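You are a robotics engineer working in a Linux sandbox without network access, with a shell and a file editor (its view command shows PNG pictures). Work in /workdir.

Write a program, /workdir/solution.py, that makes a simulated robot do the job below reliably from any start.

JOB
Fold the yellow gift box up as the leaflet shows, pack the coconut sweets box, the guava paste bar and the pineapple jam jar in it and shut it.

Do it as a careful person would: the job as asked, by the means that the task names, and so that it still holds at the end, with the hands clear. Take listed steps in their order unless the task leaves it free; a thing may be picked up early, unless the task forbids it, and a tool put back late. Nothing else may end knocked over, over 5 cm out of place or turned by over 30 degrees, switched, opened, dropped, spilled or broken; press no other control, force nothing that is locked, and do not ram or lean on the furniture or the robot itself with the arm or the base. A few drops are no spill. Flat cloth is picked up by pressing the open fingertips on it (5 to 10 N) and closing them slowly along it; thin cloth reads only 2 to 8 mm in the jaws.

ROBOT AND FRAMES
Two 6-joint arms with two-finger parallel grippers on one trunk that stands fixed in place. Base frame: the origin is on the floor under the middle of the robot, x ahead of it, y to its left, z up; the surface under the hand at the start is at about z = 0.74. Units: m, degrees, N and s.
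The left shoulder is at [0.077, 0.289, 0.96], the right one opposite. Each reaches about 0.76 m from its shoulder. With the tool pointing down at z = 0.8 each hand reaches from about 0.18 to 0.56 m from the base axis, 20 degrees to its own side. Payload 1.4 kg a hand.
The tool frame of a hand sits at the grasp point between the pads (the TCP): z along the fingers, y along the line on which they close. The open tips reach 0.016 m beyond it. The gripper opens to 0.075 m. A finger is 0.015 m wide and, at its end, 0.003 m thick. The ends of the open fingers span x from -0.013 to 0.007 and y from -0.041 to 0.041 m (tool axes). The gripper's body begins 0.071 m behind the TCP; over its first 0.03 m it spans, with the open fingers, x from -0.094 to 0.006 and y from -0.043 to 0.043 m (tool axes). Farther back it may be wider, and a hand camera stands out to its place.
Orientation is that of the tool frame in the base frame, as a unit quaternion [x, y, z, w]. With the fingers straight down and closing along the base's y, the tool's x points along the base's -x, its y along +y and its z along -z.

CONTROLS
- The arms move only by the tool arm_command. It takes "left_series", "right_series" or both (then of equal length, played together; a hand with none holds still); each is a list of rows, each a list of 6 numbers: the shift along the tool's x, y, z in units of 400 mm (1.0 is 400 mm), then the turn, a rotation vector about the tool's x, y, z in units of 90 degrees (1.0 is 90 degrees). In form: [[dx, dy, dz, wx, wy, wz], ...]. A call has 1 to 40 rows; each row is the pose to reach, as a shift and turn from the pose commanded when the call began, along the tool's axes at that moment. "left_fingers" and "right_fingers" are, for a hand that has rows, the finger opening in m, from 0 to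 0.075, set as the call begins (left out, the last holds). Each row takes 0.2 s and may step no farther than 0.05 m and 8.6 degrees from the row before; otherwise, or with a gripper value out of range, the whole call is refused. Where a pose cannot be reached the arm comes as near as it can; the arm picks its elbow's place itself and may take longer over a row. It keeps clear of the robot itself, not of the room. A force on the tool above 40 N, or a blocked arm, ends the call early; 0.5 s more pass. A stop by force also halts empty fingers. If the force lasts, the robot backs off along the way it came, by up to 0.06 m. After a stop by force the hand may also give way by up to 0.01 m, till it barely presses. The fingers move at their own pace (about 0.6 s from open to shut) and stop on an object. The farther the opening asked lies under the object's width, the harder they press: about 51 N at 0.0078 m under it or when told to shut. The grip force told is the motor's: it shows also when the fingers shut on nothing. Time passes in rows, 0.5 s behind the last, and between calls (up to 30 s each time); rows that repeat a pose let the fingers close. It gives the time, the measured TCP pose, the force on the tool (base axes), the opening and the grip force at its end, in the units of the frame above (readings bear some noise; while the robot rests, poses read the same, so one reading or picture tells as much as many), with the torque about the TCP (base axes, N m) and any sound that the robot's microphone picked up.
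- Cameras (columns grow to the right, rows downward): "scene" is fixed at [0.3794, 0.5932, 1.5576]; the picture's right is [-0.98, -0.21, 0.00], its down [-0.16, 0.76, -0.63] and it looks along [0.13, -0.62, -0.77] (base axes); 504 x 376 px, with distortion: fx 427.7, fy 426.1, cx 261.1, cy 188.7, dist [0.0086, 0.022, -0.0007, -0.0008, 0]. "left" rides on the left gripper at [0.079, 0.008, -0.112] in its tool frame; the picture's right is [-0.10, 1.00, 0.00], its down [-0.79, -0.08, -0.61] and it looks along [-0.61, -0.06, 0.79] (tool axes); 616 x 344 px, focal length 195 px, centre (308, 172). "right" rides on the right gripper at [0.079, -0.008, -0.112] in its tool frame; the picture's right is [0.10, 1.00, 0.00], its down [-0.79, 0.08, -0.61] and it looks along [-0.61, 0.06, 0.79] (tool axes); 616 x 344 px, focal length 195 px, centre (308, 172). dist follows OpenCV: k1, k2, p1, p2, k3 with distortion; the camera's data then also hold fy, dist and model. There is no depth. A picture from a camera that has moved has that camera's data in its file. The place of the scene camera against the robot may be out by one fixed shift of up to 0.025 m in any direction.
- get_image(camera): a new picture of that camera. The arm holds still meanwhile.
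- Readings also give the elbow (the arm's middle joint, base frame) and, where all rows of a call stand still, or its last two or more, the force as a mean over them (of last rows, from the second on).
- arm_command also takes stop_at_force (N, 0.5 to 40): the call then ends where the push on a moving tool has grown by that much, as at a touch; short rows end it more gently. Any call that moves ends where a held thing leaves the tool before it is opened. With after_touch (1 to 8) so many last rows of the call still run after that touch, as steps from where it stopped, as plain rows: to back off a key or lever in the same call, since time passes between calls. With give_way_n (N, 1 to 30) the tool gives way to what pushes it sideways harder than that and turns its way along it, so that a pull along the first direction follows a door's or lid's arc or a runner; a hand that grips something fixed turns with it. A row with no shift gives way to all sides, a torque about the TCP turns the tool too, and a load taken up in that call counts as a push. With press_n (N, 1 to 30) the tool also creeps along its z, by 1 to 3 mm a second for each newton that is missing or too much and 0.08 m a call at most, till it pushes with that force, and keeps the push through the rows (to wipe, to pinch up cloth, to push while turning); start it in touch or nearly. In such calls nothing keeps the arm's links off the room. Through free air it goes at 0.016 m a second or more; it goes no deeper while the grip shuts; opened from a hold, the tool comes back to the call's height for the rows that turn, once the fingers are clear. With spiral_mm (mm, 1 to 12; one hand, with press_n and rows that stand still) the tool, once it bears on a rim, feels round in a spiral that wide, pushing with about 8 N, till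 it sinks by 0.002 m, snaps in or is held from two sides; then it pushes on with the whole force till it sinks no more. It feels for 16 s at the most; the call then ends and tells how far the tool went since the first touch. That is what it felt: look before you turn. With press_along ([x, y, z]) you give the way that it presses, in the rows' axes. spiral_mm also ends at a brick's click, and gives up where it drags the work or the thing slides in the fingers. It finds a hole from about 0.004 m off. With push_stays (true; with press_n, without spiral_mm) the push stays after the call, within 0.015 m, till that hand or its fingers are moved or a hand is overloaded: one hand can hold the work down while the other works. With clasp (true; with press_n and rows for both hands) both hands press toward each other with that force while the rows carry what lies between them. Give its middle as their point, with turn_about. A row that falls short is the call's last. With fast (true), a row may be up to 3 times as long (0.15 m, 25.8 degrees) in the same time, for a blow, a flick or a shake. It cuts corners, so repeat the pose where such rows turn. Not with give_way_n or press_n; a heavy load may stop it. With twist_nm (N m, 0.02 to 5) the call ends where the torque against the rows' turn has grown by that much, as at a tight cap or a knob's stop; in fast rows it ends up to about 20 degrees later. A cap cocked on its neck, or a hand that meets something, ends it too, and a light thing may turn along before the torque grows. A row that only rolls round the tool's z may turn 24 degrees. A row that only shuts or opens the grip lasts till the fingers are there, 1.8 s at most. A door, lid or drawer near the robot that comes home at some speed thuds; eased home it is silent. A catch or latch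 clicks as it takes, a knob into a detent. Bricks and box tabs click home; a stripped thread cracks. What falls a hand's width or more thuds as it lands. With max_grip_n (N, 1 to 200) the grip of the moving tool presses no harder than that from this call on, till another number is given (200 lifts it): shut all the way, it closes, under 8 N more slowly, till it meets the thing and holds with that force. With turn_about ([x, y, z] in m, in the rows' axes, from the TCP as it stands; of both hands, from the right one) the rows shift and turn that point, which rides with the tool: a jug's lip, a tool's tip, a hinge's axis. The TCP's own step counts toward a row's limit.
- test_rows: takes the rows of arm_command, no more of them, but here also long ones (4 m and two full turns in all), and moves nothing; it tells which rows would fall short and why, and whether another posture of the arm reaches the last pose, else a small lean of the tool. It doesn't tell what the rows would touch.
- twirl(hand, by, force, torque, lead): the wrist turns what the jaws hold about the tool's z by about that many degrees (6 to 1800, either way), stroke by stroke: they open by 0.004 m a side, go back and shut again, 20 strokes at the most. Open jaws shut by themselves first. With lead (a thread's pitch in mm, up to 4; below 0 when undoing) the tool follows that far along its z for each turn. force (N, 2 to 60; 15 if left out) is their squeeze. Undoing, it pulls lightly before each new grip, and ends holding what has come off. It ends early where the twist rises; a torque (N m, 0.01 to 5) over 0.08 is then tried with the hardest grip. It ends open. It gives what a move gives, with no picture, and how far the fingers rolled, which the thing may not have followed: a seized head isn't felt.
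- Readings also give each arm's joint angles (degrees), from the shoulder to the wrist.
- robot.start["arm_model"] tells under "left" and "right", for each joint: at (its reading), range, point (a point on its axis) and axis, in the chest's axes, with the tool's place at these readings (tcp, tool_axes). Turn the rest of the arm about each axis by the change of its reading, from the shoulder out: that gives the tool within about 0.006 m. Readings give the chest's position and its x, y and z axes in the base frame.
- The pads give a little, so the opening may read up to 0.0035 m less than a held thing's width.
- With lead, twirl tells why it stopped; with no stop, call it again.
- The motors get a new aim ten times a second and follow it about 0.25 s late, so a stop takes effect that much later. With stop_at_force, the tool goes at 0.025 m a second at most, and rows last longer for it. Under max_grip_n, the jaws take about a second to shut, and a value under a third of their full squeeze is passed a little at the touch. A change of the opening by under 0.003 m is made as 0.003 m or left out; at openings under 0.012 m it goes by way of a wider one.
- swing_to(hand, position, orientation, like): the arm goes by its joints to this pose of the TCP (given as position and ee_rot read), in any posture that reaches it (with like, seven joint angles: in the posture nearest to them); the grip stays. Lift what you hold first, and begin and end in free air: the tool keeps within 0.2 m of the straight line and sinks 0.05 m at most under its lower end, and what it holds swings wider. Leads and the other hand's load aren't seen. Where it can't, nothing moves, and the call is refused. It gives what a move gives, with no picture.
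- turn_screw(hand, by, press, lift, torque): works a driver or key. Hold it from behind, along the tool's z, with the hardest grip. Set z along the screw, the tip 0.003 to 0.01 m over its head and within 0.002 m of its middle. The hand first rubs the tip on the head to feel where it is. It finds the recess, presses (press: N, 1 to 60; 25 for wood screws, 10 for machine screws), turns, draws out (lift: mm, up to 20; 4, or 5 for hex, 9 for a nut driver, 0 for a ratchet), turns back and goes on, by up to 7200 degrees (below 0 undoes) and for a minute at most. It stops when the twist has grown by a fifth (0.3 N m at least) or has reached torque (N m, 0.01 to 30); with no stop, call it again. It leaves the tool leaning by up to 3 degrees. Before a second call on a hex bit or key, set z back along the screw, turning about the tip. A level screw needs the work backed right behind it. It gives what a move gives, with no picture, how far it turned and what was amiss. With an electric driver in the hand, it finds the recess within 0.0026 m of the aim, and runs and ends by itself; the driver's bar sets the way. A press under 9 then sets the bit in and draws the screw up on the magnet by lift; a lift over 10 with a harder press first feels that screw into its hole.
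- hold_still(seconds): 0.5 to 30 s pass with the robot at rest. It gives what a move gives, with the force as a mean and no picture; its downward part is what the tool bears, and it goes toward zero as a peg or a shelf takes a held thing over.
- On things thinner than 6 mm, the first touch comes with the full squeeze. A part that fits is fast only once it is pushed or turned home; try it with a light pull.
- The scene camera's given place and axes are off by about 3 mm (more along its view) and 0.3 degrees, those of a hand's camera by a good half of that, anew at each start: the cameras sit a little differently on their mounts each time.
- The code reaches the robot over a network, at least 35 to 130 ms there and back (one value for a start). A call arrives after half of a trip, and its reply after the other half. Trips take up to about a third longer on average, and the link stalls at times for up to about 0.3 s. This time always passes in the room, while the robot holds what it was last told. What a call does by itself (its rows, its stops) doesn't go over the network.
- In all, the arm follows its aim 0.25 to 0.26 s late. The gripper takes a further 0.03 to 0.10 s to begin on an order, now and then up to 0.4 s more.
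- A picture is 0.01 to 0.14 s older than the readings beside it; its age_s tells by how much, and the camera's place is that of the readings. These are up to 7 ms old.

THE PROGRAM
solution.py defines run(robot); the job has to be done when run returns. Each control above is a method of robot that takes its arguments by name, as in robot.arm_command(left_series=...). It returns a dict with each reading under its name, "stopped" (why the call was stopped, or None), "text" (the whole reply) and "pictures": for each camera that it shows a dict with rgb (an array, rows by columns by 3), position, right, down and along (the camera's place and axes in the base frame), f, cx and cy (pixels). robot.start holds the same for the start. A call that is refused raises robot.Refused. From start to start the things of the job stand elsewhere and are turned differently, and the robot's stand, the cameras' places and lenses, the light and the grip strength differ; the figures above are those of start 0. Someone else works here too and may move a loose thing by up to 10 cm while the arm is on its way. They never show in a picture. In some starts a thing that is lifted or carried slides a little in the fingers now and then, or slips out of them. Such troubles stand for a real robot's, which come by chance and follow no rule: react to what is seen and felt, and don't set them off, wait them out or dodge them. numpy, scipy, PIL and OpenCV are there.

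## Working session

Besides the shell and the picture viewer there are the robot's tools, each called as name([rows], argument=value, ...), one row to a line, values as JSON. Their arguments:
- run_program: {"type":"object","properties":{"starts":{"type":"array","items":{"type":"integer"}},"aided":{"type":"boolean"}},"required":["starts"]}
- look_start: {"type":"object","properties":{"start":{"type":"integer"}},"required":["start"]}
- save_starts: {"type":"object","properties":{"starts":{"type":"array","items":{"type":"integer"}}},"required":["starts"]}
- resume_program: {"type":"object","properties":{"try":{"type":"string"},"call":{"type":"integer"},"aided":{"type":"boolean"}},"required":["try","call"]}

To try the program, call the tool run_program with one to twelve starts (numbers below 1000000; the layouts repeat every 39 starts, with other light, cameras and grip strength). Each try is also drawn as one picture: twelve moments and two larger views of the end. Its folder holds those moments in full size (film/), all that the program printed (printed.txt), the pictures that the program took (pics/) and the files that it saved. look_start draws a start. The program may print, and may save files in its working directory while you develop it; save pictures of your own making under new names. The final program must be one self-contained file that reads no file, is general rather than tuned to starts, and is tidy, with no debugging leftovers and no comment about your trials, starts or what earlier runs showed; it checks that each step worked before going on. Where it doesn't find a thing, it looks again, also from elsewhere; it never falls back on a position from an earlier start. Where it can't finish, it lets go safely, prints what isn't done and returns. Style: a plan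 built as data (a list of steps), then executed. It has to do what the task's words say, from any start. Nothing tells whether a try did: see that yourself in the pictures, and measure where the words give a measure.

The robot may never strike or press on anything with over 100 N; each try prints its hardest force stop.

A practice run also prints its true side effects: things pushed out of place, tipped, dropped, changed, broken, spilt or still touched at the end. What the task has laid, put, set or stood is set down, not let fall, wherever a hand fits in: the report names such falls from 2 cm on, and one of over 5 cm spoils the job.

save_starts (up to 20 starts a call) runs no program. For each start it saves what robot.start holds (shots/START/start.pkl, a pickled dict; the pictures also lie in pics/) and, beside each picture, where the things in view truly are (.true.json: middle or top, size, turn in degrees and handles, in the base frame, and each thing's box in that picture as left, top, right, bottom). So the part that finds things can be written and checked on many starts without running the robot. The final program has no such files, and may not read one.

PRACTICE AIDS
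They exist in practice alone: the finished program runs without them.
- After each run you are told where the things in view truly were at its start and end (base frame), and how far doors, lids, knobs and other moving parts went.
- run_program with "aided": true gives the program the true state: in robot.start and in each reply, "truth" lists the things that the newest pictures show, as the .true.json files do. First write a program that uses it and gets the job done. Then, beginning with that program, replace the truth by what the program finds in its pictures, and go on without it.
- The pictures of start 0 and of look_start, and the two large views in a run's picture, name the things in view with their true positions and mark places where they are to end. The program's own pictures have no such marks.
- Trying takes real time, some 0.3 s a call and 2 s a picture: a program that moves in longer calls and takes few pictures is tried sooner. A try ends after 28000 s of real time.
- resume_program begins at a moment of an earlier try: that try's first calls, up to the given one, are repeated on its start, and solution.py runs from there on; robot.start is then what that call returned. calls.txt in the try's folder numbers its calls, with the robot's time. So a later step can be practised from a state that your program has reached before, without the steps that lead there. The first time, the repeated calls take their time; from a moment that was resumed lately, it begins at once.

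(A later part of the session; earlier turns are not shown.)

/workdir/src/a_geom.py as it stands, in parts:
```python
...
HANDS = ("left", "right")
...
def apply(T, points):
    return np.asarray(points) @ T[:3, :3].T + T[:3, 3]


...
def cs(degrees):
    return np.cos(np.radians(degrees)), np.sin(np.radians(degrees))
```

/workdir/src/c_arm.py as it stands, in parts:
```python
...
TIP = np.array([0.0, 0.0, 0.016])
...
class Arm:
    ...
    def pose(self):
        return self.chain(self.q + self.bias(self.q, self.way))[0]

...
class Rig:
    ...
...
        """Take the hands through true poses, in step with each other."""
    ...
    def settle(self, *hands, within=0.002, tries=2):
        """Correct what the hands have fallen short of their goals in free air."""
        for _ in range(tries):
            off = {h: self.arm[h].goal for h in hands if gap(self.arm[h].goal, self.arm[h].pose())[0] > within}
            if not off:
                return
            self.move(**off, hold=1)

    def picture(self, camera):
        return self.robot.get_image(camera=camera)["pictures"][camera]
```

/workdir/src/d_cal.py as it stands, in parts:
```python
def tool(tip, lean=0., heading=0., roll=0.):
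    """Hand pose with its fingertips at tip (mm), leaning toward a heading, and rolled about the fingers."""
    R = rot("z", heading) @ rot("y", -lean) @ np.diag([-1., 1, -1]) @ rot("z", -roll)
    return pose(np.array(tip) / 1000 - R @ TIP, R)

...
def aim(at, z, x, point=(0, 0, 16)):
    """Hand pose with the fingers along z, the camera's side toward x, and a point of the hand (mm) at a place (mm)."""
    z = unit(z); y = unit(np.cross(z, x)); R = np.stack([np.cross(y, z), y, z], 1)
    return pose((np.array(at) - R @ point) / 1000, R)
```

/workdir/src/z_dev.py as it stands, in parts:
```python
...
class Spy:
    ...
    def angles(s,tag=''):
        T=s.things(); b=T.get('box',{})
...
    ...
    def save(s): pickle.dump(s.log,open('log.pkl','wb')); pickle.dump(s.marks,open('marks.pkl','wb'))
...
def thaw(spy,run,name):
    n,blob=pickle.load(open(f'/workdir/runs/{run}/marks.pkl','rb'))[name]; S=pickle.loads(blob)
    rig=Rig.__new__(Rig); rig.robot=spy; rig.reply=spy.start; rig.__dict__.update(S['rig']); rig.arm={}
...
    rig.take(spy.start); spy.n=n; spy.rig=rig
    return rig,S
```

```bash
cd /workdir && cat src/a_geom.py src/b_model.py src/c_arm.py
```

```text
import cv2
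import numpy as np
from numpy.linalg import inv, norm
from scipy.ndimage import map_coordinates
from scipy.optimize import least_squares
from scipy.spatial.transform import Rotation

HANDS = ("left", "right")
TABLE = 0.74


# ---------------------------------------------------------------- geometry

def unit(v):
    v = np.asarray(v, float)
    return v / (norm(v, axis=-1, keepdims=True) + 1e-12)


def pose(p=(0, 0, 0), R=np.eye(3)):
    T = np.eye(4)
    T[:3, :3], T[:3, 3] = R, p
    return T


def spin(w):
    return cv2.Rodrigues(np.array(w, float))[0]


def rot(axis, degrees):
    axis = {"x": (1, 0, 0), "y": (0, 1, 0), "z": (0, 0, 1)}[axis] if isinstance(axis, str) else axis
    return spin(np.radians(degrees) * unit(axis))


def rotvec(R):
    return Rotation.from_matrix(R[:3, :3]).as_rotvec()


def twist(x):
    return pose(x[:3], spin(x[3:6]))


def apply(T, points):
    return np.asarray(points) @ T[:3, :3].T + T[:3, 3]


def between(A, B, s):
    return pose(A[:3, 3] + s * (B[:3, 3] - A[:3, 3]), A[:3, :3] @ spin(s * rotvec(A[:3, :3].T @ B[:3, :3])))


def gap(A, B):
    return norm(A[:3, 3] - B[:3, 3]), np.degrees(norm(rotvec(A[:3, :3].T @ B[:3, :3])))


def on_table(x, y, yaw):
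    return pose((x, y, TABLE), spin((0, 0, yaw)))


def planar(T):
    return np.array([T[0, 3], T[1, 3], np.arctan2(T[1, 0], T[0, 0])])


def cs(degrees):
    return np.cos(np.radians(degrees)), np.sin(np.radians(degrees))


CARD=0.0027
def _mirror(half): return half+[(u,-v) for u,v in half[::-1]]
def _arc(cu,cv,r,a0,a1,n): return [(cu+r*np.cos(a),cv+r*np.sin(a)) for a in np.radians(np.linspace(a0,a1,n))]
_EAR=[(60,95),(104.5,95),(103.5,122),(91,147),(63,147),(60,143.5)]
# name: parent, point on the crease, direction from the crease into the panel, outline (mm)
PANELS={'base':(None,None,None,_mirror([(-56.5,98.2),(56.5,98.2)])),
 'front':('base',(-56.5,0),(-1,0),_mirror([(-56.5,95),(-107,95)]+_arc(-107,0,11,90,15,4))),
 'back':('base',(56.5,0),(1,0),_mirror([(56.5,95),(107.5,95)])),
 'lid':('back',(107.5,0),(1,0),_mirror([(107.5,87.3),(216,87.3)])),
 'tuck':('lid',(216,0),(1,0),_mirror([(216,82.5)]+_arc(238.5,60.5,22,90,0,5)))}
for side,sg in (('L',1),('R',-1)):
    for name,parent,at,pts in (
        ('fear','front',95,[(-u,v) for u,v in _EAR]),('bear','back',95,_EAR),
        ('outer','base',98.2,[(-57,98.2),(57,98.2),(57,149.3),(-57,149.3)]),
        ('top','outer'+side,149.3,[(-54,149.3),(54,149.3),(54,156.2),(-54,156.2)]),
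        ('inner','top'+side,156.2,[(-54,156.2),(54,156.2),(51,206),(39.5,206),(39,209),(20,209),(19.5,206),(-19.5,206),(-20,209),(-39,209),(-39.5,206),(-51,206)]),
        ('wing','lid',87.3,[(109,87.3),(208,87.3),(194.5,129.5),(156,129.5),(135,117),(119,104),(111,94)])):
        PANELS[name+side]=(parent,(0,sg*at),(0,sg),[(u,sg*v) for u,v in pts])
SLOTS=[[(su*17.7,sv*89),(su*41.3,sv*89),(su*41.3,sv*93.6),(su*17.7,sv*93.6)] for su in(1,-1) for sv in(1,-1)]
POLY={n:np.array(p[3])/1000 for n,p in PANELS.items()}
def panel_poses(ang):
    T={'base':np.eye(4)}
    for n,(par,at,out,_) in PANELS.items():
        if par:
            c=np.array([at[0]/1000,at[1]/1000,CARD/2]); R=rot((out[1],-out[0],0),ang.get(n,0.))
            T[n]=T[par]@pose(c-R@c,R)
    return T
def cam_pose(c): return pose(c['position'],Rotation.from_matrix(np.array([c['right'],c['down'],c['along']]).T).as_matrix())
def project(c,P):
    z=np.maximum(P[...,2],1e-3); x=P[...,0]/z; y=P[...,1]/z
    if 'dist' in c:
        k1,k2,p1,p2,k3=c['dist']; r2=x*x+y*y; s=1+k1*r2+k2*r2*r2+k3*r2**3
        x,y=x*s+2*p1*x*y+p2*(r2+2*x*x), y*s+p1*(r2+2*y*y)+2*p2*x*y
    return np.stack([c['cx']-.5+c['f']*x, c['cy']-.5+c.get('fy',c['f'])*y],-1)
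def flat_outline(step=0.004):
    pts=[];nrm=[]
    def inside(p): return any(cv2.pointPolygonTest((P*1000).astype(np.float32),(float(p[0]*1000),float(p[1]*1000)),False)>=0 for P in POLY.values())
    for P,hole in [(P,0) for P in POLY.values()]+[(np.array(S)/1000,1) for S in SLOTS]:
        sg=np.sign(np.sum(P[:,0]*np.roll(P[:,1],-1)-P[:,1]*np.roll(P[:,0],-1)))*(-1 if hole else 1)
        for a,b in zip(P,np.roll(P,-1,0)):
            L=np.linalg.norm(b-a); n=int(L/step+.5)
            if L<0.004: continue
            o=sg*np.array([b[1]-a[1],a[0]-b[0]])/L
            for s in (np.arange(n)+.5)/n:
                p=a+(b-a)*s
                if hole or not (inside(p+o*.001) or inside(p+o*.005)): pts.append([*p,CARD]);nrm.append([*o,0])
    return np.array(pts),np.array(nrm)
FP,FN=flat_outline()
def yellow(rgb):
    f=rgb.astype(np.float32); return (f[...,0]+f[...,1])/2-f[...,2]
def sample(im,px): return map_coordinates(im,[px[...,1],px[...,0]],order=1,mode='nearest')
def fit_flat(c,X,ranges=(30,20,12,6,3,3)):
    "X: box in camera"
    Y=yellow(c['rgb']); V=c['rgb'].max(-1).astype(np.float32); H,W=Y.shape
    for rng in ranges:
        px=project(c,apply(X,FP)); tn=project(c,apply(X,FP+np.cross([0,0,1],FN)*.001))-px
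        n=np.stack([tn[:,1],-tn[:,0]],1); n/=np.linalg.norm(n,axis=1)[:,None]+1e-9
        n*=np.sign(np.sum(n*(project(c,apply(X,FP+FN*.001))-px),1))[:,None]
        s=np.arange(-rng,rng+.1,.25); Q=px[:,None]+s[None,:,None]*n[:,None]
        g=sample(Y,Q-n[:,None]*.8)-sample(Y,Q+n[:,None]*.8)
        g*=(sample(V,Q+n[:,None]*5)>85)
        k=(g*(1-.5*(s/rng)**2)).argmax(1); i=np.arange(len(k))
        ok=(g[i,k]>25)&(px[:,0]>3)&(px[:,0]<W-4)&(px[:,1]>3)&(px[:,1]<H-4)&(apply(X,FP)[:,2]>.03)
        q=Q[i,k][ok]; nn=n[ok]
        f=lambda x: np.sum((project(c,apply(X@twist(x),FP[ok]))-q)*nn,1)
        r=least_squares(f,np.zeros(6),loss='cauchy',f_scale=rng/6,x_scale=[1,1,1,5,5,5],max_nfev=15)
        X=X@twist(r.x)
    return X,(np.abs(r.fun)<1).sum(),ok.sum(),np.median(np.abs(r.fun))
# ---------------------------------------------------------------- arms

JOINTS = [0, 1, 3, 4, 5, 6]
FRICTION = np.radians([0.31, 1.2, 0.85, 0.70, 0.74, 0.68])
STIFFNESS = np.array([80.0, 80.0, 80.0, 11.0, 10.0, 10.0])
PLAY = np.radians([0.18, 0.0, 0.0, 0.0, 0.06, 0.08])
TIP = np.array([0.0, 0.0, 0.016])


class Trouble(Exception):
    """A step can't be carried out."""


class Arm:
    """Kinematics of one arm, with the joint errors that the cameras have measured."""

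    def __init__(self, start, hand):
        model = start["arm_model"][hand]
        chest = pose(start["chest position"], np.array(start["chest axes"]).T)
        self.hand = hand
        self.q0 = np.radians(model["at"])[JOINTS]
        self.limits = np.radians(model["range"])[JOINTS]
        self.points = apply(chest, np.array(model["point"])[JOINTS])
        self.axes = unit(np.array(model["axis"])[JOINTS] @ chest[:3, :3].T)
        self.home = chest @ pose(model["tcp"], Rotation.from_matrix(np.array(model["tool_axes"]).T).as_matrix())
        self.errors = np.zeros(14)
        self.way = np.zeros(6)
        self.push = np.zeros(3)
        self.read(start)
        self.command = self.chain(self.q)[0]
        self.goal = self.pose()

    def chain(self, q):
        R, t = np.eye(3), np.zeros(3)
        points, axes = np.empty((6, 3)), np.empty((6, 3))
        for i in range(6):
            points[i], axes[i] = R @ self.points[i] + t, R @ self.axes[i]
            R = R @ spin(self.axes[i] * (q[i] - self.q0[i]))
            t = points[i] - R @ self.points[i]
        return pose(t, R) @ self.home, points, axes

    def solve(self, goal, q):
        """Joint angles for a pose, and whether they reach it."""
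        q = np.array(q, float)
        for _ in range(40):
            T, points, axes = self.chain(q)
            miss = np.r_[goal[:3, 3] - T[:3, 3], rotvec(goal[:3, :3] @ T[:3, :3].T)]
            if np.abs(miss).max() < 3e-5:
                return q, True
            J = np.vstack([np.cross(axes, T[:3, 3] - points).T, axes.T])
            dq = np.linalg.solve(J.T @ J + 1e-5 * np.eye(6), J.T @ miss)
            q += dq * min(1.0, 0.3 / np.abs(dq).max())
        return q, False

    def read(self, reply):
        T = pose(reply[self.hand + "_position"], Rotation.from_quat(reply[self.hand + "_ee_rot"]).as_matrix())
        self.q = self.solve(T, np.radians(reply[self.hand + "_joint angles"])[JOINTS])[0]
        self.width = reply[self.hand + "_gripper_width"]

    def bias(self, q, way, errors=None):
        """How far the links stand from the motors' readings: offsets, play and the wrist's sag."""
        errors = self.errors if errors is None else errors
        T, points, axes = self.chain(q)
        load = np.sum(np.cross(apply(T, (-0.04, 0, -0.1)) - points[3:5], (0, 0, -9.0)) * axes[3:5], axis=1)
        return errors[:6] - PLAY * way + np.r_[0, 0, 0, (errors[6:8] + [0.008, 0]) * load, 0]

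    def pose(self):
        return self.chain(self.q + self.bias(self.q, self.way))[0]

    def motor_path(self, poses, pushes):
        """Commanded poses that make the tool follow these true poses despite the joints' friction."""
        q, way, commands = self.q.copy(), self.way.copy(), []
        link = q + self.bias(q, way)
        for goal, push in zip(poses, pushes):
            link, reached = self.solve(goal, link)
            want = link - self.bias(link - self.errors[:6], way)
            moving = np.abs(want - q) > np.radians(0.1)
            way = np.where(moving, np.sign(want - q), way)
            q = np.where(moving, want, q)
            _, points, axes = self.chain(q)
            spring = np.sum(np.cross(apply(goal, TIP) - points, push) * axes, axis=1) / STIFFNESS
            aim = q + FRICTION * way + spring
            if not reached or np.any(np.abs(aim - self.limits.mean(1)) > np.diff(self.limits)[:, 0] / 2 - 0.01):
                raise Trouble(f"the {self.hand} arm can't reach {np.round(goal[:3, 3], 3)} {np.degrees(aim).round()}")
            commands.append(self.chain(aim)[0])
        return commands, way


class Rig:
    """Both arms, their cameras and the link to the robot."""

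    def __init__(self, robot):
        self.robot = robot
        self.reply = robot.start
        self.arm = {h: Arm(robot.start, h) for h in HANDS}

    def take(self, reply):
        self.reply = reply
        for arm in self.arm.values():
            arm.read(reply)

    def move(self, left=None, right=None, step=0.025, turn=5.0, hold=0, fingers=None, push=None, **options):
        """Take the hands through true poses, in step with each other."""
        fingers, push = fingers or {}, push or {}
        paths = {h: [p] if isinstance(p, np.ndarray) else list(p)
                 for h, p in zip(HANDS, (left, right)) if p is not None}
        count = max(map(len, paths.values()), default=0)
        paths = {h: [self.arm[h].goal] + p + p[-1:] * (count - len(p)) for h, p in paths.items()}
        poses = {h: [] for h in paths}
        for i in range(count):
            far, round_ = np.max([gap(p[i], p[i + 1]) for p in paths.values()], axis=0)
            n = max(1, int(np.ceil(max(far / step, round_ / turn))))
            for h, p in paths.items():
                poses[h] += [between(p[i], p[i + 1], (k + 1) / n) for k in range(n)]
        plans = {}
        for h, p in poses.items():
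            arm = self.arm[h]
            before, arm.push = arm.push, np.array(push.get(h, arm.push), float)
            plans[h] = arm.motor_path(p, np.linspace(before, arm.push, len(p) + 1)[1:])
        hands = sorted(set(paths) | set(fingers))
        rows = [{h: self.arm[h].command for h in hands}]
        for i in range(max(map(len, poses.values()), default=0)):
            last, new = rows[-1], {h: plans[h][0][i] if h in plans else rows[0][h] for h in hands}
            far, round_ = np.max([gap(last[h], new[h]) for h in hands], axis=0)
            n = max(1, int(np.ceil(max(far / 0.048, round_ / 8.3))))
            rows += [{h: between(last[h], new[h], (k + 1) / n) for h in hands} for k in range(n)]
        rows = rows[1:] + rows[-1:] * (hold if count else max(hold, 1))
        for h in paths:
            self.arm[h].goal, self.arm[h].way = paths[h][-1], plans[h][1]
        while rows:
            n = next((i for i, row in enumerate(rows)
                      if i == 40 or any(gap(self.arm[h].command, row[h])[1] > 160 for h in hands)), len(rows))
            call = {h + "_fingers": float(w) for h, w in fingers.items()}
            for h in hands:
                steps = [inv(self.arm[h].command) @ row[h] for row in rows[:n]]
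                call[h + "_series"] = [np.r_[D[:3, 3] / 0.4, rotvec(D) / (np.pi / 2)].tolist() for D in steps]
                self.arm[h].command = rows[n - 1][h]
            rows = rows[n:]
            self.take(self.robot.arm_command(**call, **options))
            if self.reply["stopped"] or "out of reach" in self.reply["text"]:
                for h in hands:
                    arm = self.arm[h]
                    arm.command, arm.goal = arm.chain(arm.q)[0], arm.pose()
                return False
        return True

    def settle(self, *hands, within=0.002, tries=2):
        """Correct what the hands have fallen short of their goals in free air."""
        for _ in range(tries):
            off = {h: self.arm[h].goal for h in hands if gap(self.arm[h].goal, self.arm[h].pose())[0] > within}
            if not off:
                return
            self.move(**off, hold=1)

    def picture(self, camera):
        return self.robot.get_image(camera=camera)["pictures"][camera]
```

```bash
cd /workdir && cat src/d_cal.py src/z_dev.py lib.py e6.py
```

```text
def tool(tip, lean=0., heading=0., roll=0.):
    """Hand pose with its fingertips at tip (mm), leaning toward a heading, and rolled about the fingers."""
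    R = rot("z", heading) @ rot("y", -lean) @ np.diag([-1., 1, -1]) @ rot("z", -roll)
    return pose(np.array(tip) / 1000 - R @ TIP, R)

def mount(rig, hand):
    c = rig.robot.start["pictures"][hand] if not hasattr(rig,'mounts') else None
    arm = rig.arm[hand]
    return inv(arm.chain(arm.q0)[0]) @ cam_pose(c)

def calibrate(rig, B):
    M = {h: mount(rig, h) for h in HANDS}
    views = []
    for (u, v, z, lean, heading, roll) in ((20,130,100,10,-20,-40),(-40,110,60,20,-20,40),(90,110,70,15,-30,-50),(-20,120,70,35,-30,0)):
        P = {}
        for h, s in zip(HANDS, (1, -1)):
            p = apply(B, np.array([u, 0, z]) / 1000) + [0, s * v / 1000, 0]
            P[h] = tool(p * 1000, lean + (s < 0) * 10, heading * s + (s < 0) * 20, roll * s)
        rig.move(**P, hold=2)
        for h in HANDS:
            c = rig.picture(h); arm = rig.arm[h]
            X, n, m, res = fit_flat(c, inv(arm.pose() @ M[h]) @ B)
            if n > 100: views.append((h, arm.q.copy(), arm.way.copy(), X))
    pts = np.array([[-.1, .15, 0], [-.1, -.15, 0], [.2, 0, 0]])
    def f(x):
        E = {"left": x[:14], "right": x[14:28]}; Bx = on_table(*x[28:]); r = []
        for h, q, way, X in views:
            arm = rig.arm[h]; T = arm.chain(q + arm.bias(q, way, E[h]))[0]
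            D = inv(T) @ Bx @ inv(X) @ inv(M[h] @ twist(E[h][8:]))
            r.append(np.r_[D[:3, 3] / .001, rotvec(D) / .003])
        sig = np.r_[np.radians([.7, 1, 1, 2, 2, 2, .7, .5]), [.002] * 3, [.003] * 3]
        return np.r_[np.ravel(r), x[:14] / sig, x[14:28] / sig]
    r = least_squares(f, np.r_[np.zeros(28), planar(B)], x_scale=.01)
    print('cal rms', np.sqrt(np.mean(r.fun[:-28] ** 2)), np.degrees(r.x[:8]).round(1), np.degrees(r.x[14:22]).round(1), r.x[8:11], r.x[22:25], diff(on_table(*r.x[28:]), B))
    rig.mount = {}
    for h, e in zip(HANDS, (r.x[:14], r.x[14:28])):
        rig.arm[h].errors = e; rig.arm[h].goal = rig.arm[h].pose(); rig.mount[h] = M[h] @ twist(e[8:])
    return on_table(*r.x[28:])

def aim(at, z, x, point=(0, 0, 16)):
    """Hand pose with the fingers along z, the camera's side toward x, and a point of the hand (mm) at a place (mm)."""
    z = unit(z); y = unit(np.cross(z, x)); R = np.stack([np.cross(y, z), y, z], 1)
    return pose((np.array(at) - R @ point) / 1000, R)
# ---- development aids
import pickle, time
np.set_printoptions(precision=4, suppress=True, linewidth=200)
DOWN = np.diag([-1., 1, -1])
def diff(A,B): return np.round(np.r_[(A[:3,3]-B[:3,3])*1000, np.degrees(rotvec(A[:3,:3]@B[:3,:3].T))],1)
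class Spy:
    def __init__(s,robot): s.robot=robot; s.start=robot.start; s.Refused=robot.Refused; s.log=[]; s.n=0; s.last=robot.start; s.rig=None; s.marks={}
    def __getattr__(s,name):
        def call(**kw):
            r=getattr(s.robot,name)(**kw); s.n+=1
            if r.get('truth') is not None: s.last=r
            e=dict(n=s.n,name=name,r={k:v for k,v in r.items() if k!='text'},kw={k:v for k,v in kw.items() if not k.endswith('series')})
            if s.rig: e['arm']={h:dict(command=a.command,goal=a.goal,errors=a.errors.copy(),way=a.way,q=a.q) for h,a in s.rig.arm.items()}
            s.log.append(e)
            extra=[l for l in r['text'].split('\n') if not l.startswith(('t:','left_','right_','chest','left joints','right joints','taken'))]
            if extra or r['stopped']: print('  !',s.n,r['stopped'],extra)
            return r
        return call
    def things(s): return {t['name'].replace('yellow gift box ','').replace('yellow gift box','box'):t for t in s.last.get('truth') or []}
    def angles(s,tag=''):
        T=s.things(); b=T.get('box',{})
        print(s.n,tag,b.get('centre'),b.get('yaw'),b.get('tilt'),' '.join(''.join(w[0] for w in k.split())+'=%.0f'%t['now'] for k,t in sorted(T.items()) if abs(t.get('now',0))>1.5))
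    def mark(s,name,state):
        s.marks[name]=(s.n,pickle.dumps(state)); print('MARK',name,s.n)
    def save(s): pickle.dump(s.log,open('log.pkl','wb')); pickle.dump(s.marks,open('marks.pkl','wb'))
def true_box(things):
    T={t['name']:t for t in things}; b=T['yellow gift box']
    known={'front wall':(-56.5,0),'back wall':(56.5,0),'left outer wall':(0,98.2),'right outer wall':(0,-98.2)}
    flat={'left inner wall':(0,156.2),'right inner wall':(0,-156.2),'left wall top':(0,149.3),'right wall top':(0,-149.3),'left front ear':(-82.7,95),'right front ear':(-82.7,-95),'left back ear':(82.7,95),'right back ear':(82.7,-95)}
    P=[(0,0)];Q=[b['centre'][:2]]
    for n,p in {**known,**flat}.items():
        t=T.get('yellow gift box '+n)
        if t and t['pivot'][2]<0.743 and (n in known or abs(t['now'])<1): P.append(p);Q.append(t['pivot'][:2])
    P=np.array(P)@[1,1j]/1000;Q=np.array(Q)@[1,1j]
    a=np.angle(np.sum((Q-Q.mean())*np.conj(P-P.mean()))) if len(P)>6 else np.radians(b['yaw']+90); t=Q.mean()-P.mean()*np.exp(1j*a)
    return on_table(t.real,t.imag,a)
def freeze(rig,**kw):
    return dict(arm={h:dict(a.__dict__) for h,a in rig.arm.items()},rig={k:v for k,v in rig.__dict__.items() if k not in('robot','reply','arm')},**kw)
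def thaw(spy,run,name):
    n,blob=pickle.load(open(f'/workdir/runs/{run}/marks.pkl','rb'))[name]; S=pickle.loads(blob)
    rig=Rig.__new__(Rig); rig.robot=spy; rig.reply=spy.start; rig.__dict__.update(S['rig']); rig.arm={}
    for h,d in S['arm'].items(): rig.arm[h]=Arm.__new__(Arm); rig.arm[h].push=np.zeros(3); rig.arm[h].__dict__.update(d)
    rig.take(spy.start); spy.n=n; spy.rig=rig
    return rig,S
import glob,sys,os,json
exec(''.join(open(f).read() for f in sorted(glob.glob('/workdir/src/*.py'))))
def start(s): return pickle.load(open(f'/workdir/shots/{s}/start.pkl','rb'))
def log(run): return pickle.load(open(glob.glob(f'/workdir/runs/{run}*/log.pkl')[0],'rb'))
def run(robot):
    spy=Spy(robot); rig,S=thaw(spy,'007_start7','cal'); B=S['B']
    try:
        w=30; pt=np.array([0,-w/2,16.])
        def tip(h,p=TIP*1000): return (apply(inv(B)@rig.arm[h].pose(),p/1000)*1000).round(1)
        def rep(t=''): print(tip('left',pt),tip('right'),rig.reply['left_wrist_force'],end=' '); spy.angles(t)
        c,s=cs(35); Z=(s,0,-c); X=(0,1,0)
        if aim((0,0,0),Z,X)[2,1]<0: pt[1]*=-1
        P=lambda u,z: B@aim((u,50,z),Z,X,pt)
        rig.move(left=P(-115,20),right=B@tool((5,20,20),45,80),fingers={'left':w/1000,'right':.07}); rig.settle(*HANDS); rep()
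        rig.move(right=B@tool((5,20,5),45,80),step=.006); rep()
        rig.move(right=[rig.arm['right'].goal]*4,push={'right':(0,0,-12)}); rep()
        rig.move(left=P(-113,0.5),step=.006); rep()
        for u in (-108,-103,-98,-93):
            rig.move(left=P(u,0.5),step=.004); rep(u)
        rig.picture('left')
        for a in (10,20,40,60,80,95,60,30):
            c,s=cs(a); rig.move(left=P(-56.5-38*c,38*s),step=.005); rep(a)
            if a in(20,95): rig.picture('left')
        rig.move(left=P(-140,30),step=.01);rep('free')
        rig.picture('scene');spy.angles('free')
    finally: spy.save()
```

View /workdir/start0/pics/000_scene.png

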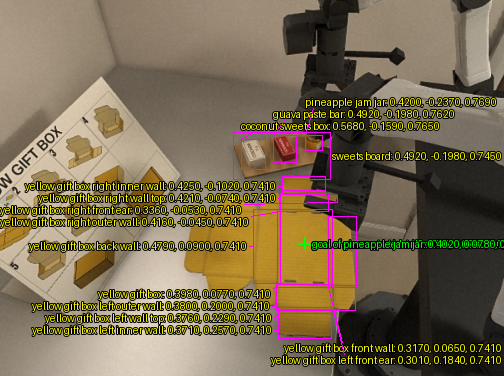

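```bash
cd /workdir && ls v pics runs/012_start7 runs/012_start7/* && cat runs/012_start7/printed.txt && python3 -c "
from lib import *
for t in json.load(open('shots/0/pics/000_scene.true.json')) if os.path.exists('shots/0/pics/000_scene.true.json') else []: print(t)
" | head -40; ls shots/0 shots/0/pics
```

```text
runs/012_start7/calls.txt
runs/012_start7/film.png
runs/012_start7/log.pkl
runs/012_start7/marks.pkl
runs/012_start7/printed.txt
runs/012_start7/solution.py

pics:

runs/012_start7:
calls.txt
film
film.png
log.pkl
marks.pkl
pics
printed.txt
solution.py

runs/012_start7/film:
00_19s.png
01_25s.png
02_25s.png
03_31s.png
04_37s.png
05_37s.png
06_42s.png
07_42s.png
08_48s.png
09_48s.png
10_48s.png
11_48s.png

runs/012_start7/pics:
030_left.json
030_left.png
034_left.json
034_left.png
040_left.json
040_left.png
045_scene.json
045_scene.png

v:
blank.png
blank_raw.png
half.png
half_raw.png
leaf.png
m1.png
s0.png
[-114.8   49.8   19.3] [ 5.2 21.1 21.2] [-1.1, 2.5, 1.2] 16  [0.481, 0.098, 0.741] -84.0 0 
[-114.8   49.7   19.4] [ 2.9 19.4  9.1] [-1.1, 1.9, 0.8] 17  [0.481, 0.098, 0.741] -85.0 0 
[-114.7   49.4   19.4] [ 1.6 18.   4.6] [-0.5, 1.4, 1.8] 18  [0.481, 0.098, 0.741] -85.0 0 
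[-117.1   53.1    1. ] [ 1.6 17.9  4.4] [-3.0, -0.3, 5.3] 19  [0.481, 0.098, 0.741] -85.0 0 
[-114.6   52.4    1.5] [ 1.7 17.9  4.4] [-7.5, 0.7, 8.8] 20 -108 [0.481, 0.098, 0.741] -85.0 0 
[-108.    50.2    1.3] [ 1.7 17.9  4.4] [-5.1, -0.2, 5.9] 21 -103 [0.481, 0.098, 0.741] -85.0 0 
[-103.8   50.8    1.3] [ 4.3 17.   4.4] [-6.6, 0.4, 5.6] 22 -98 [0.484, 0.099, 0.741] -85.0 0 
[-100.5   51.5    1.2] [ 6.6 17.   4.6] [-6.6, -0.3, 6.6] 23 -93 [0.487, 0.099, 0.741] -86.0 0 
[-100.2   53.     3.2] [ 6.6 17.1  4.6] [-1.7, -1.3, -2.2] 25 10 [0.487, 0.099, 0.741] -86.0 0 
[-93.3  49.   12.6] [ 6.6 17.1  4.6] [-0.6, -0.2, -0.3] 26 20 [0.487, 0.099, 0.741] -86.0 0 
[-85.7  50.3  24.7] [ 6.6 17.1  4.6] [-0.3, -0.9, -1.1] 28 40 [0.487, 0.099, 0.741] -86.0 0 
[-75.7  49.8  32.6] [ 6.6 17.1  4.6] [0.1, 0.7, -1.5] 29 60 [0.487, 0.099, 0.741] -86.0 0 
[-65.5  50.8  34.8] [ 6.6 17.1  4.6] [-3.0, 0.2, 0.9] 30 80 [0.487, 0.099, 0.741] -86.0 0 
[-65.7  52.7  33.5] [ 6.7 17.   4.5] [-7.5, 1.0, 3.2] 31 95 [0.487, 0.099, 0.741] -86.0 0 
[-77.3  51.7  30.9] [ 6.6 17.2  4.5] [0.9, -1.1, -1.1] 33 60 [0.487, 0.099, 0.741] -86.0 0 
[-92.6  52.6  15.4] [ 6.6 17.2  4.5] [0.5, 0.1, 0.8] 34 30 [0.487, 0.099, 0.741] -86.0 0 
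[-139.7   49.3   29.4] [ 6.6 17.2  4.6] [1.4, -1.0, -0.5] 35 free [0.487, 0.099, 0.741] -86.0 0 
36 free [0.487, 0.099, 0.741] -86.0 0 
time_s
things
shots/0:
pics
start.pkl

shots/0/pics:
000_left.json
000_left.png
000_left.true.json
000_right.json
000_right.png
000_right.true.json
000_scene.json
000_scene.png
000_scene.true.json
```

View /workdir/v/leaf.png

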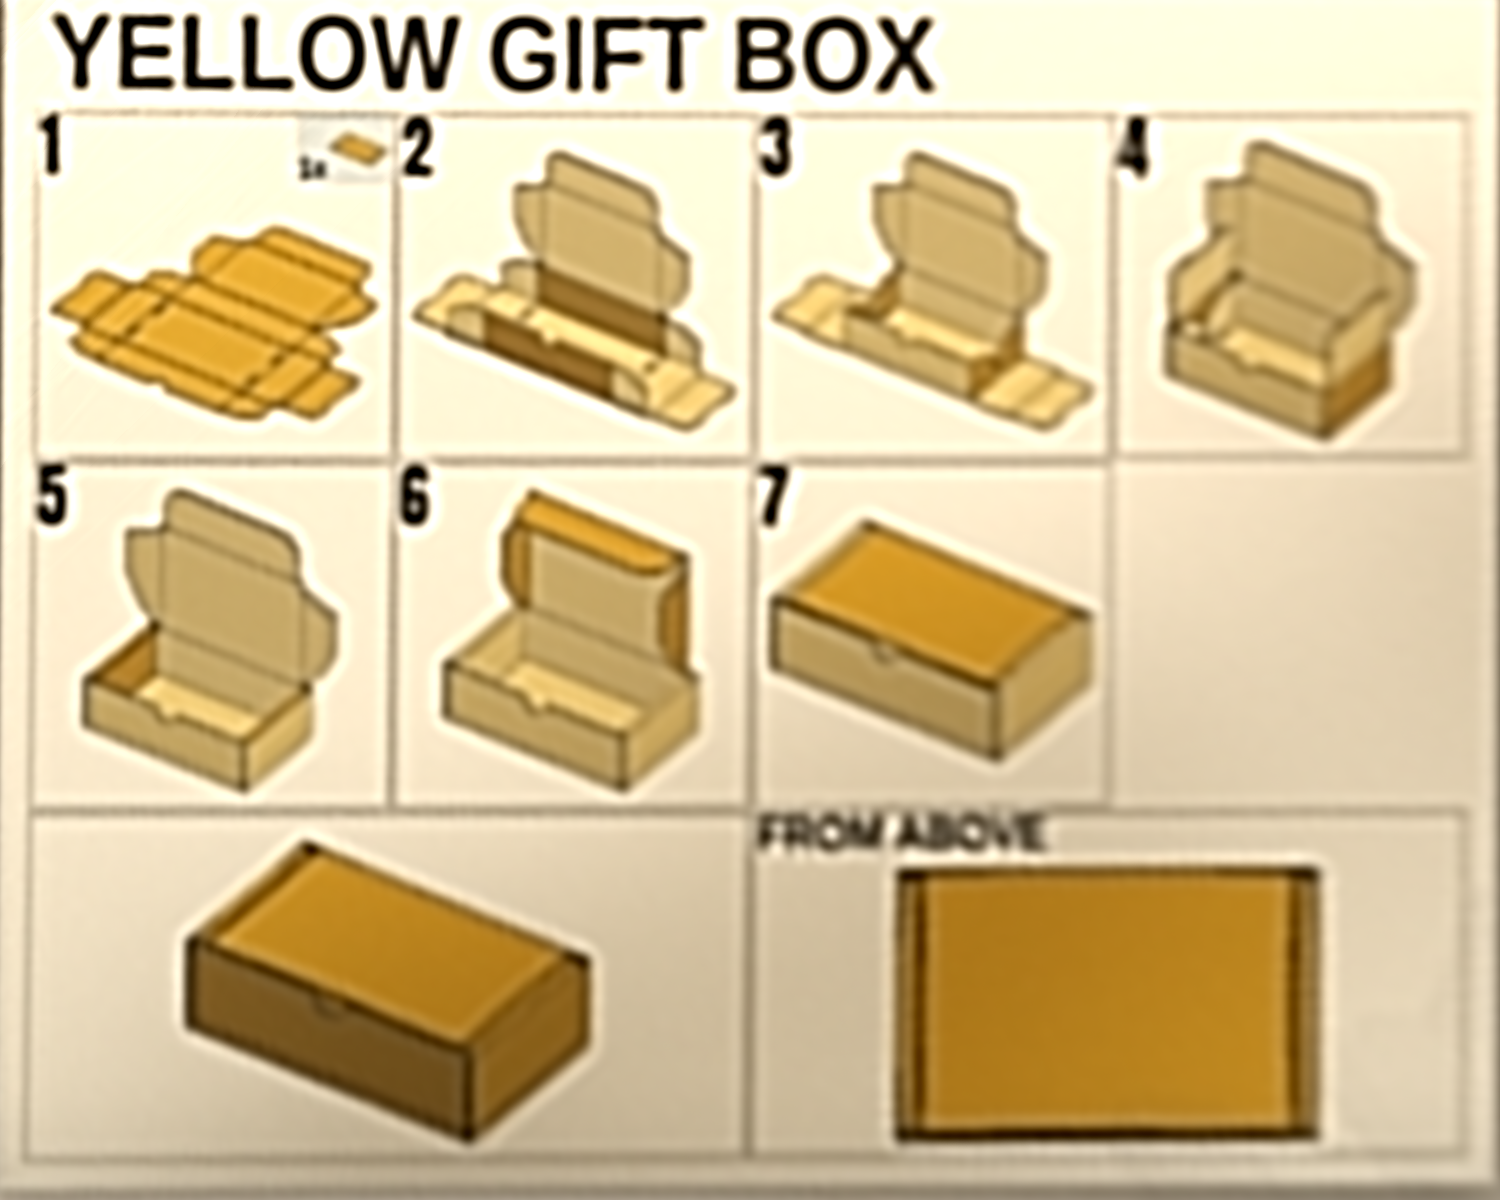

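```bash
cd /workdir && python3 -c "
import json
for t in json.load(open('shots/0/pics/000_scene.true.json'))['things']: print(t)
" | cut -c1-420
```

```text
{'name': 'yellow gift box', 'centre': [0.398, 0.077, 0.741], 'size': [0.196, 0.113, 0.003], 'yaw': -82.0, 'tilt': 0, 'foot_top_z': [0.74, 0.743], 'box': [277, 209, 332, 287]}
{'name': 'coconut sweets box', 'centre': [0.568, -0.159, 0.765], 'size': [0.072, 0.042, 0.03], 'yaw': -59.0, 'tilt': 0, 'foot_top_z': [0.75, 0.78], 'box': [241, 139, 265, 169]}
{'name': 'yellow gift box inside', 'top': [0.402, 0.078, 0.743], 'size': [0.152, 0.086], 'yaw': -82.0}
{'name': 'guava paste bar', 'centre': [0.492, -0.198, 0.762], 'size': [0.072, 0.036, 0.024], 'yaw': -59.0, 'tilt': 0, 'foot_top_z': [0.75, 0.774], 'box': [273, 135, 296, 162]}
{'name': 'pineapple jam jar', 'centre': [0.42, -0.237, 0.769], 'size': [0.043, 0.043, 0.039], 'yaw': -62.0, 'tilt': 0, 'foot_top_z': [0.75, 0.789], 'box': [305, 135, 322, 150]}
{'name': 'yellow gift box front wall', 'centre': [0.317, 0.065, 0.741], 'moves': 'turns', 'axis': [-0.15, 0.99, 0.0], 'pivot': [0.342, 0.069, 0.741], 'now': -0.0, 'shut_open': [90.0, 0.0], 'box': [328, 216, 356, 287]}
{'name': 'yellow gift box left front ear', 'centre': [0.301, 0.184, 0.741], 'handles': [[0.302, 0.204, 0.741]], 'moves': 'turns', 'axis': [0.99, 0.15, 0.0], 'pivot': [0.302, 0.159, 0.741], 'now': -0.0, 'shut_open': [90.0, 0.0], 'box': [333, 285, 355, 310]}
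{'name': 'yellow gift box right inner wall', 'centre': [0.425, -0.102, 0.741], 'handles': [[0.427, -0.119, 0.741]], 'moves': 'turns', 'axis': [-0.99, -0.15, 0.0], 'pivot': [0.421, -0.077, 0.741], 'now': 0.0, 'shut_open': [90.0, 0.0], 'box': [282, 176, 325, 193]}
{'name': 'yellow gift box left outer wall', 'centre': [0.38, 0.2, 0.741], 'moves': 'turns', 'axis': [0.99, 0.15, 0.0], 'pivot': [0.384, 0.175, 0.741], 'now': 0.0, 'shut_open': [90.0, 0.0], 'box': [276, 284, 333, 310]}
{'name': 'yellow gift box right wall top', 'centre': [0.421, -0.074, 0.741], 'moves': 'turns', 'axis': [-0.99, -0.15, 0.0], 'pivot': [0.42, -0.07, 0.741], 'now': 0.0, 'shut_open': [90.0, 0.0], 'box': [282, 190, 325, 194]}
{'name': 'yellow gift box right front ear', 'centre': [0.336, -0.053, 0.741], 'handles': [[0.343, -0.072, 0.741]], 'moves': 'turns', 'axis': [-0.99, -0.15, 0.0], 'pivot': [0.33, -0.029, 0.741], 'now': -0.0, 'shut_open': [90.0, 0.0], 'box': [328, 195, 337, 202]}
{'name': 'sweets board', 'centre': [0.492, -0.198, 0.745], 'size': [0.12, 0.25, 0.01], 'yaw': -62.0, 'tilt': 0, 'foot_top_z': [0.74, 0.75], 'box': [233, 132, 330, 179]}
{'name': 'yellow gift box left wall top', 'centre': [0.376, 0.229, 0.741], 'moves': 'turns', 'axis': [0.99, 0.15, 0.0], 'pivot': [0.376, 0.225, 0.741], 'now': 0.0, 'shut_open': [90.0, 0.0], 'box': [278, 307, 331, 313]}
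{'name': 'yellow gift box right outer wall', 'centre': [0.416, -0.045, 0.741], 'moves': 'turns', 'axis': [-0.99, -0.15, 0.0], 'pivot': [0.413, -0.02, 0.741], 'now': -0.0, 'shut_open': [90.0, 0.0], 'box': [280, 193, 328, 211]}
{'name': 'yellow gift box left inner wall', 'centre': [0.371, 0.257, 0.741], 'handles': [[0.369, 0.274, 0.741]], 'moves': 'turns', 'axis': [0.99, 0.15, 0.0], 'pivot': [0.375, 0.232, 0.741], 'now': 0.0, 'shut_open': [90.0, 0.0], 'box': [278, 309, 331, 338]}
{'name': 'yellow gift box back wall', 'centre': [0.479, 0.09, 0.741], 'moves': 'turns', 'axis': [0.15, -0.99, 0.0], 'pivot': [0.454, 0.086, 0.741], 'now': -0.0, 'shut_open': [90.0, 0.0], 'box': [253, 209, 280, 283]}
```

View /workdir/runs/012_start7/pics/030_left.png

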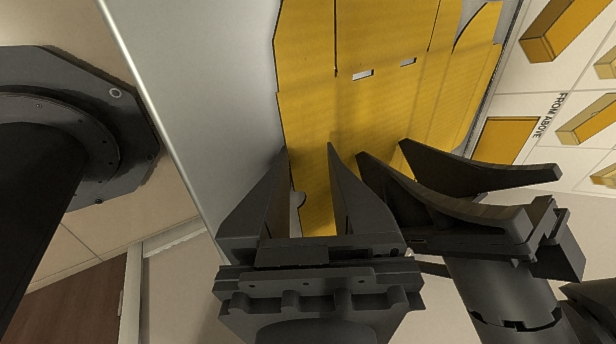

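```bash
cd /workdir && cat > e7.py <<'EOF'
def run(robot):
    spy=Spy(robot); rig,S=thaw(spy,'007_start7','cal'); B=S['B']
    try:
        A=rig.arm['left']
        def tips():
            w=A.width/2; return (apply(inv(B)@A.pose(),np.array([[0,-w,.016],[0,w,.016]]))*1000).round(1).tolist()
        def rep(t=''): print(tips(),round(A.width*1000,1),rig.reply['left_grip_force'],rig.reply['left_wrist_force'],end=' '); spy.angles(t)
        def P(u,z,tilt,w):
            c,s=cs(tilt); Z=(-s,0,-c); X=(0,1,0)
            pt=np.array([0,w/2,16.])
            if aim((0,0,0),Z,X)[0,1]<0: pt[1]*=-1
            return B@aim((u,45,z),Z,X,pt)
        rig.move(left=P(-46,20,-1.5,72),right=B@tool((0,-150,150),20,60),fingers={'left':.072}); rig.settle('left'); rep()
        rig.move(left=P(-46,3,-1.5,72),step=.006); rep()
        rig.move(left=[A.goal]*3,push={'left':(0,0,-15)}); rep()
        rig.move(fingers={'left':0},hold=8,max_grip_n=6); rep('shut')
        w=A.width*1000
        for t in (3,6,10,15,20):
            rig.move(left=P(-46-(72-w)/2,3,t,A.width*1000),turn=1.5); rep(t)
        rig.picture('left')
        rig.move(fingers={'left':.072},hold=4); rep('open')
        rig.move(left=P(-46,50,0,72),push={'left':(0,0,0)}); rep('free')
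        rig.picture('scene');spy.angles('free')
    finally: spy.save()
EOF
./mk e7.py
```

```text
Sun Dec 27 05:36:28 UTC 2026
```

resume_program(try="007_start7", call=13, aided=true)

```text
start 7: the program ran to its end; ended at 47 s after 13 calls; force stops 0; side effects: none; picture: runs/013_start7/film.png
truly, at the start (base frame, m): yellow gift box middle [0.481, 0.098, 0.741], turned -84.0 degrees; coconut sweets box middle [0.59, -0.188, 0.765], turned -86.0 degrees; yellow gift box inside top [0.485, 0.099, 0.743], turned -84.0 degrees; guava paste bar middle [0.505, -0.188, 0.762], turned -86.0 degrees; pineapple jam jar middle [0.423, -0.189, 0.769], turned -89.0 degrees; yellow gift box front wall middle [0.399, 0.09, 0.741], turned to 0.0 degrees (shut 90.0, open 0.0); yellow gift box left front ear middle [0.389, 0.209, 0.741], turned to -0.0 degrees (shut 90.0, open 0.0); yellow gift box right front ear middle [0.412, -0.029, 0.741], turned to -0.0 degrees (shut 90.0, open 0.0); yellow gift box left outer wall middle [0.469, 0.222, 0.741], turned to -0.0 degrees (shut 90.0, open 0.0); yellow gift box left wall top middle [0.466, 0.25, 0.741], turned to 0.0 degrees (shut 90.0, open 0.0); sweets board middle [0.505, -0.188, 0.745], turned -89.0 degrees; yellow gift box left inner wall middle [0.463, 0.278, 0.741], turned to 0.0 degrees (shut 90.0, open 0.0); yellow gift box right inner wall middle [0.498, -0.082, 0.741], turned to 0.0 degrees (shut 90.0, open 0.0); yellow gift box right outer wall middle [0.493, -0.025, 0.741], turned to -0.0 degrees (shut 90.0, open 0.0); yellow gift box right wall top middle [0.496, -0.054, 0.741], turned to 0.0 degrees (shut 90.0, open 0.0); yellow gift box back wall middle [0.563, 0.106, 0.741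], turned to -0.0 degrees (shut 90.0, open 0.0)
truly, at the end (base frame, m): yellow gift box middle [0.476, 0.096, 0.742], turned -84.0 degrees; coconut sweets box middle [0.59, -0.188, 0.765], turned -86.0 degrees; yellow gift box inside top [0.48, 0.096, 0.743], turned -84.0 degrees; pineapple jam jar middle [0.423, -0.189, 0.769], turned -89.0 degrees; yellow gift box front wall middle [0.395, 0.088, 0.742], turned to 0.1 degrees (shut 90.0, open 0.0); yellow gift box left front ear middle [0.384, 0.207, 0.742], turned to 0.0 degrees (shut 90.0, open 0.0); yellow gift box left outer wall middle [0.464, 0.219, 0.742], turned to 0.2 degrees (shut 90.0, open 0.0); yellow gift box left wall top middle [0.461, 0.248, 0.742], turned to -0.0 degrees (shut 90.0, open 0.0); yellow gift box right wall top middle [0.491, -0.056, 0.742], turned to 0.0 degrees (shut 90.0, open 0.0); yellow gift box right inner wall middle [0.494, -0.084, 0.742], turned to 0.0 degrees (shut 90.0, open 0.0); yellow gift box right outer wall middle [0.488, -0.027, 0.742], turned to 0.1 degrees (shut 90.0, open 0.0); yellow gift box left inner wall middle [0.458, 0.276, 0.742], turned to -0.0 degrees (shut 90.0, open 0.0); yellow gift box back wall middle [0.558, 0.104, 0.742], turned to -0.0 degrees (shut 90.0, open 0.0); yellow gift box right front ear middle [0.408, -0.031, 0.742], turned to 0.0 degrees (shut 90.0, open 0.0); yellow gift box right back ear middle [0.568, -0.015, 0.742], turned to 0.0 degrees (shut 90.0, open 0.0); yellow gift box left back ear middle [0.544, 0.223, 0.742], turned to 0.0 degrees (shut 90.0, open 0.0)
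truly, parts that move: yellow gift box front wall turns from 90 (shut) to 0 (open) degrees: 0 at the start, 0 to 12.5 on the way, 0.1 at the end; yellow gift box left front ear turns from 90 (shut) to 0 (open) degrees: -0 at the start, -0 to -0 on the way, 0 at the end; yellow gift box right front ear turns from 90 (shut) to 0 (open) degrees: -0 at the start, -0 to -0 on the way, 0 at the end; yellow gift box left outer wall turns from 90 (shut) to 0 (open) degrees: -0 at the start, -0 to 0.3 on the way, 0.2 at the end; yellow gift box left wall top turns from 90 (shut) to 0 (open) degrees: 0 at the start, 0 to 0 on the way, -0 at the end; yellow gift box left inner wall turns from 90 (shut) to 0 (open) degrees: 0 at the start, 0 to 0 on the way, -0 at the end; yellow gift box right inner wall turns from 90 (shut) to 0 (open) degrees: 0 at the start, 0 to 0 on the way, 0 at the end; yellow gift box right outer wall turns from 90 (shut) to 0 (open) degrees: -0 at the start, -0 to 0.1 on the way, 0.1 at the end
[[-118.8, 43.1, 17.3], [-46.9, 43.6, 19.1]] 72.0 0.0 [-1.7, -0.1, 0.6] 14  [0.481, 0.098, 0.741] -84.0 0 
[[-120.2, 46.0, 0.6], [-48.2, 45.6, 2.3]] 72.0 0.1 [0.3, -0.7, 1.1] 15  [0.481, 0.098, 0.741] -84.0 0 
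[[-121.1, 44.5, -1.4], [-49.2, 45.1, -0.1]] 72.0 0.0 [-5.0, 0.9, 16.1] 16  [0.481, 0.098, 0.741] -84.0 0 
[[-110.6, 43.6, -2.1], [-50.6, 44.4, -0.1]] 60.1 3.7 [-2.6, 0.6, 14.6] 17 shut [0.48, 0.098, 0.741] -84.0 0 
[[-109.3, 43.6, 2.9], [-54.2, 44.1, 0.2]] 55.1 8.3 [-2.6, -0.1, 13.5] 18 3 [0.481, 0.098, 0.741] -84.0 0 fw=5
[[-108.7, 43.8, 5.4], [-53.8, 44.3, -0.1]] 55.1 6.9 [-2.7, -0.6, 14.2] 19 6 [0.481, 0.098, 0.741] -84.0 0 fw=8
[[-107.6, 43.9, 9.4], [-53.4, 44.4, 0.3]] 54.9 6.5 [-4.2, 0.7, 14.5] 20 10 [0.481, 0.098, 0.741] -84.0 0 fw=12
[[-90.5, 43.9, 9.2], [-55.7, 43.6, 0.5]] 35.9 0.1 [-0.8, 1.6, 11.9] 21 15 [0.479, 0.097, 0.741] -84.0 0 
[[-66.7, 43.1, 3.2], [-58.9, 43.0, 0.6]] 8.3 0.1 [-1.3, 0.5, 12.7] 22 20 [0.477, 0.096, 0.742] -84.0 0 
[[-122.0, 43.6, 30.5], [-58.2, 43.8, 0.5]] 70.5 0.1 [-3.8, -1.5, 18.4] 24 open [0.476, 0.096, 0.741] -84.0 0 
[[-120.0, 44.5, 51.9], [-48.5, 44.4, 51.4]] 71.5 0.0 [1.2, -0.5, 0.2] 25 free [0.476, 0.096, 0.742] -84.0 0 
26 free [0.476, 0.096, 0.742] -84.0 0
```

```bash
cd /workdir && cat > e8.py <<'EOF'
def run(robot):
    spy=Spy(robot); rig,S=thaw(spy,'007_start7','cal'); B=S['B']
    try:
        w=30; pt=np.array([0,-w/2,16.]); U=B[:3,0]
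        def tip(h,p=TIP*1000): return (apply(inv(B)@rig.arm[h].pose(),p/1000)*1000).round(1)
        def rep(t=''): print(tip('left',pt),tip('right'),rig.reply['left_wrist_force'],end=' '); spy.angles(t)
        c,s=cs(12); Z=(s,0,-c); X=(0,1,0)
        if aim((0,0,0),Z,X)[2,1]<0: pt[1]*=-1
        P=lambda u,z: B@aim((u,50,z),Z,X,pt)
        H=B@tool((15,10,4),45,80)
        rig.move(left=P(-115,20),right=B@tool((15,10,20),45,80),fingers={'left':w/1000,'right':.07}); rig.settle(*HANDS); rep()
        rig.move(right=H,left=P(-112,1),step=.006); rep()
        rig.move(right=[H]*3,push={'right':(0,0,-15)}); rep()
        rig.move(left=P(-107,0.5),right=H,step=.002,push={'left':U*4,'right':np.array([0,0,-15])-U*4}); rep()
        rig.move(left=[P(-106,8),P(-104,16)],step=.004); rep()
        rig.move(left=[P(-94,10)],step=.004,push={'left':(0,0,0),'right':(0,0,-15)}); rep()
        for a in (20,40,60,80,95):
            c,s=cs(a); rig.move(left=P(-56.5-38*c,38*s),step=.005); rep(a)
        rig.picture('left')
        for a in (80,60,45,30,15):
            c,s=cs(a); rig.move(left=P(-56.5-38*c,38*s),step=.005); rep(a)
        rig.move(left=P(-140,30),step=.01);rep('free')
        rig.picture('scene');spy.angles('free')
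    finally: spy.save()
EOF
./mk e8.py
```

```text
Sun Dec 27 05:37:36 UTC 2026
```

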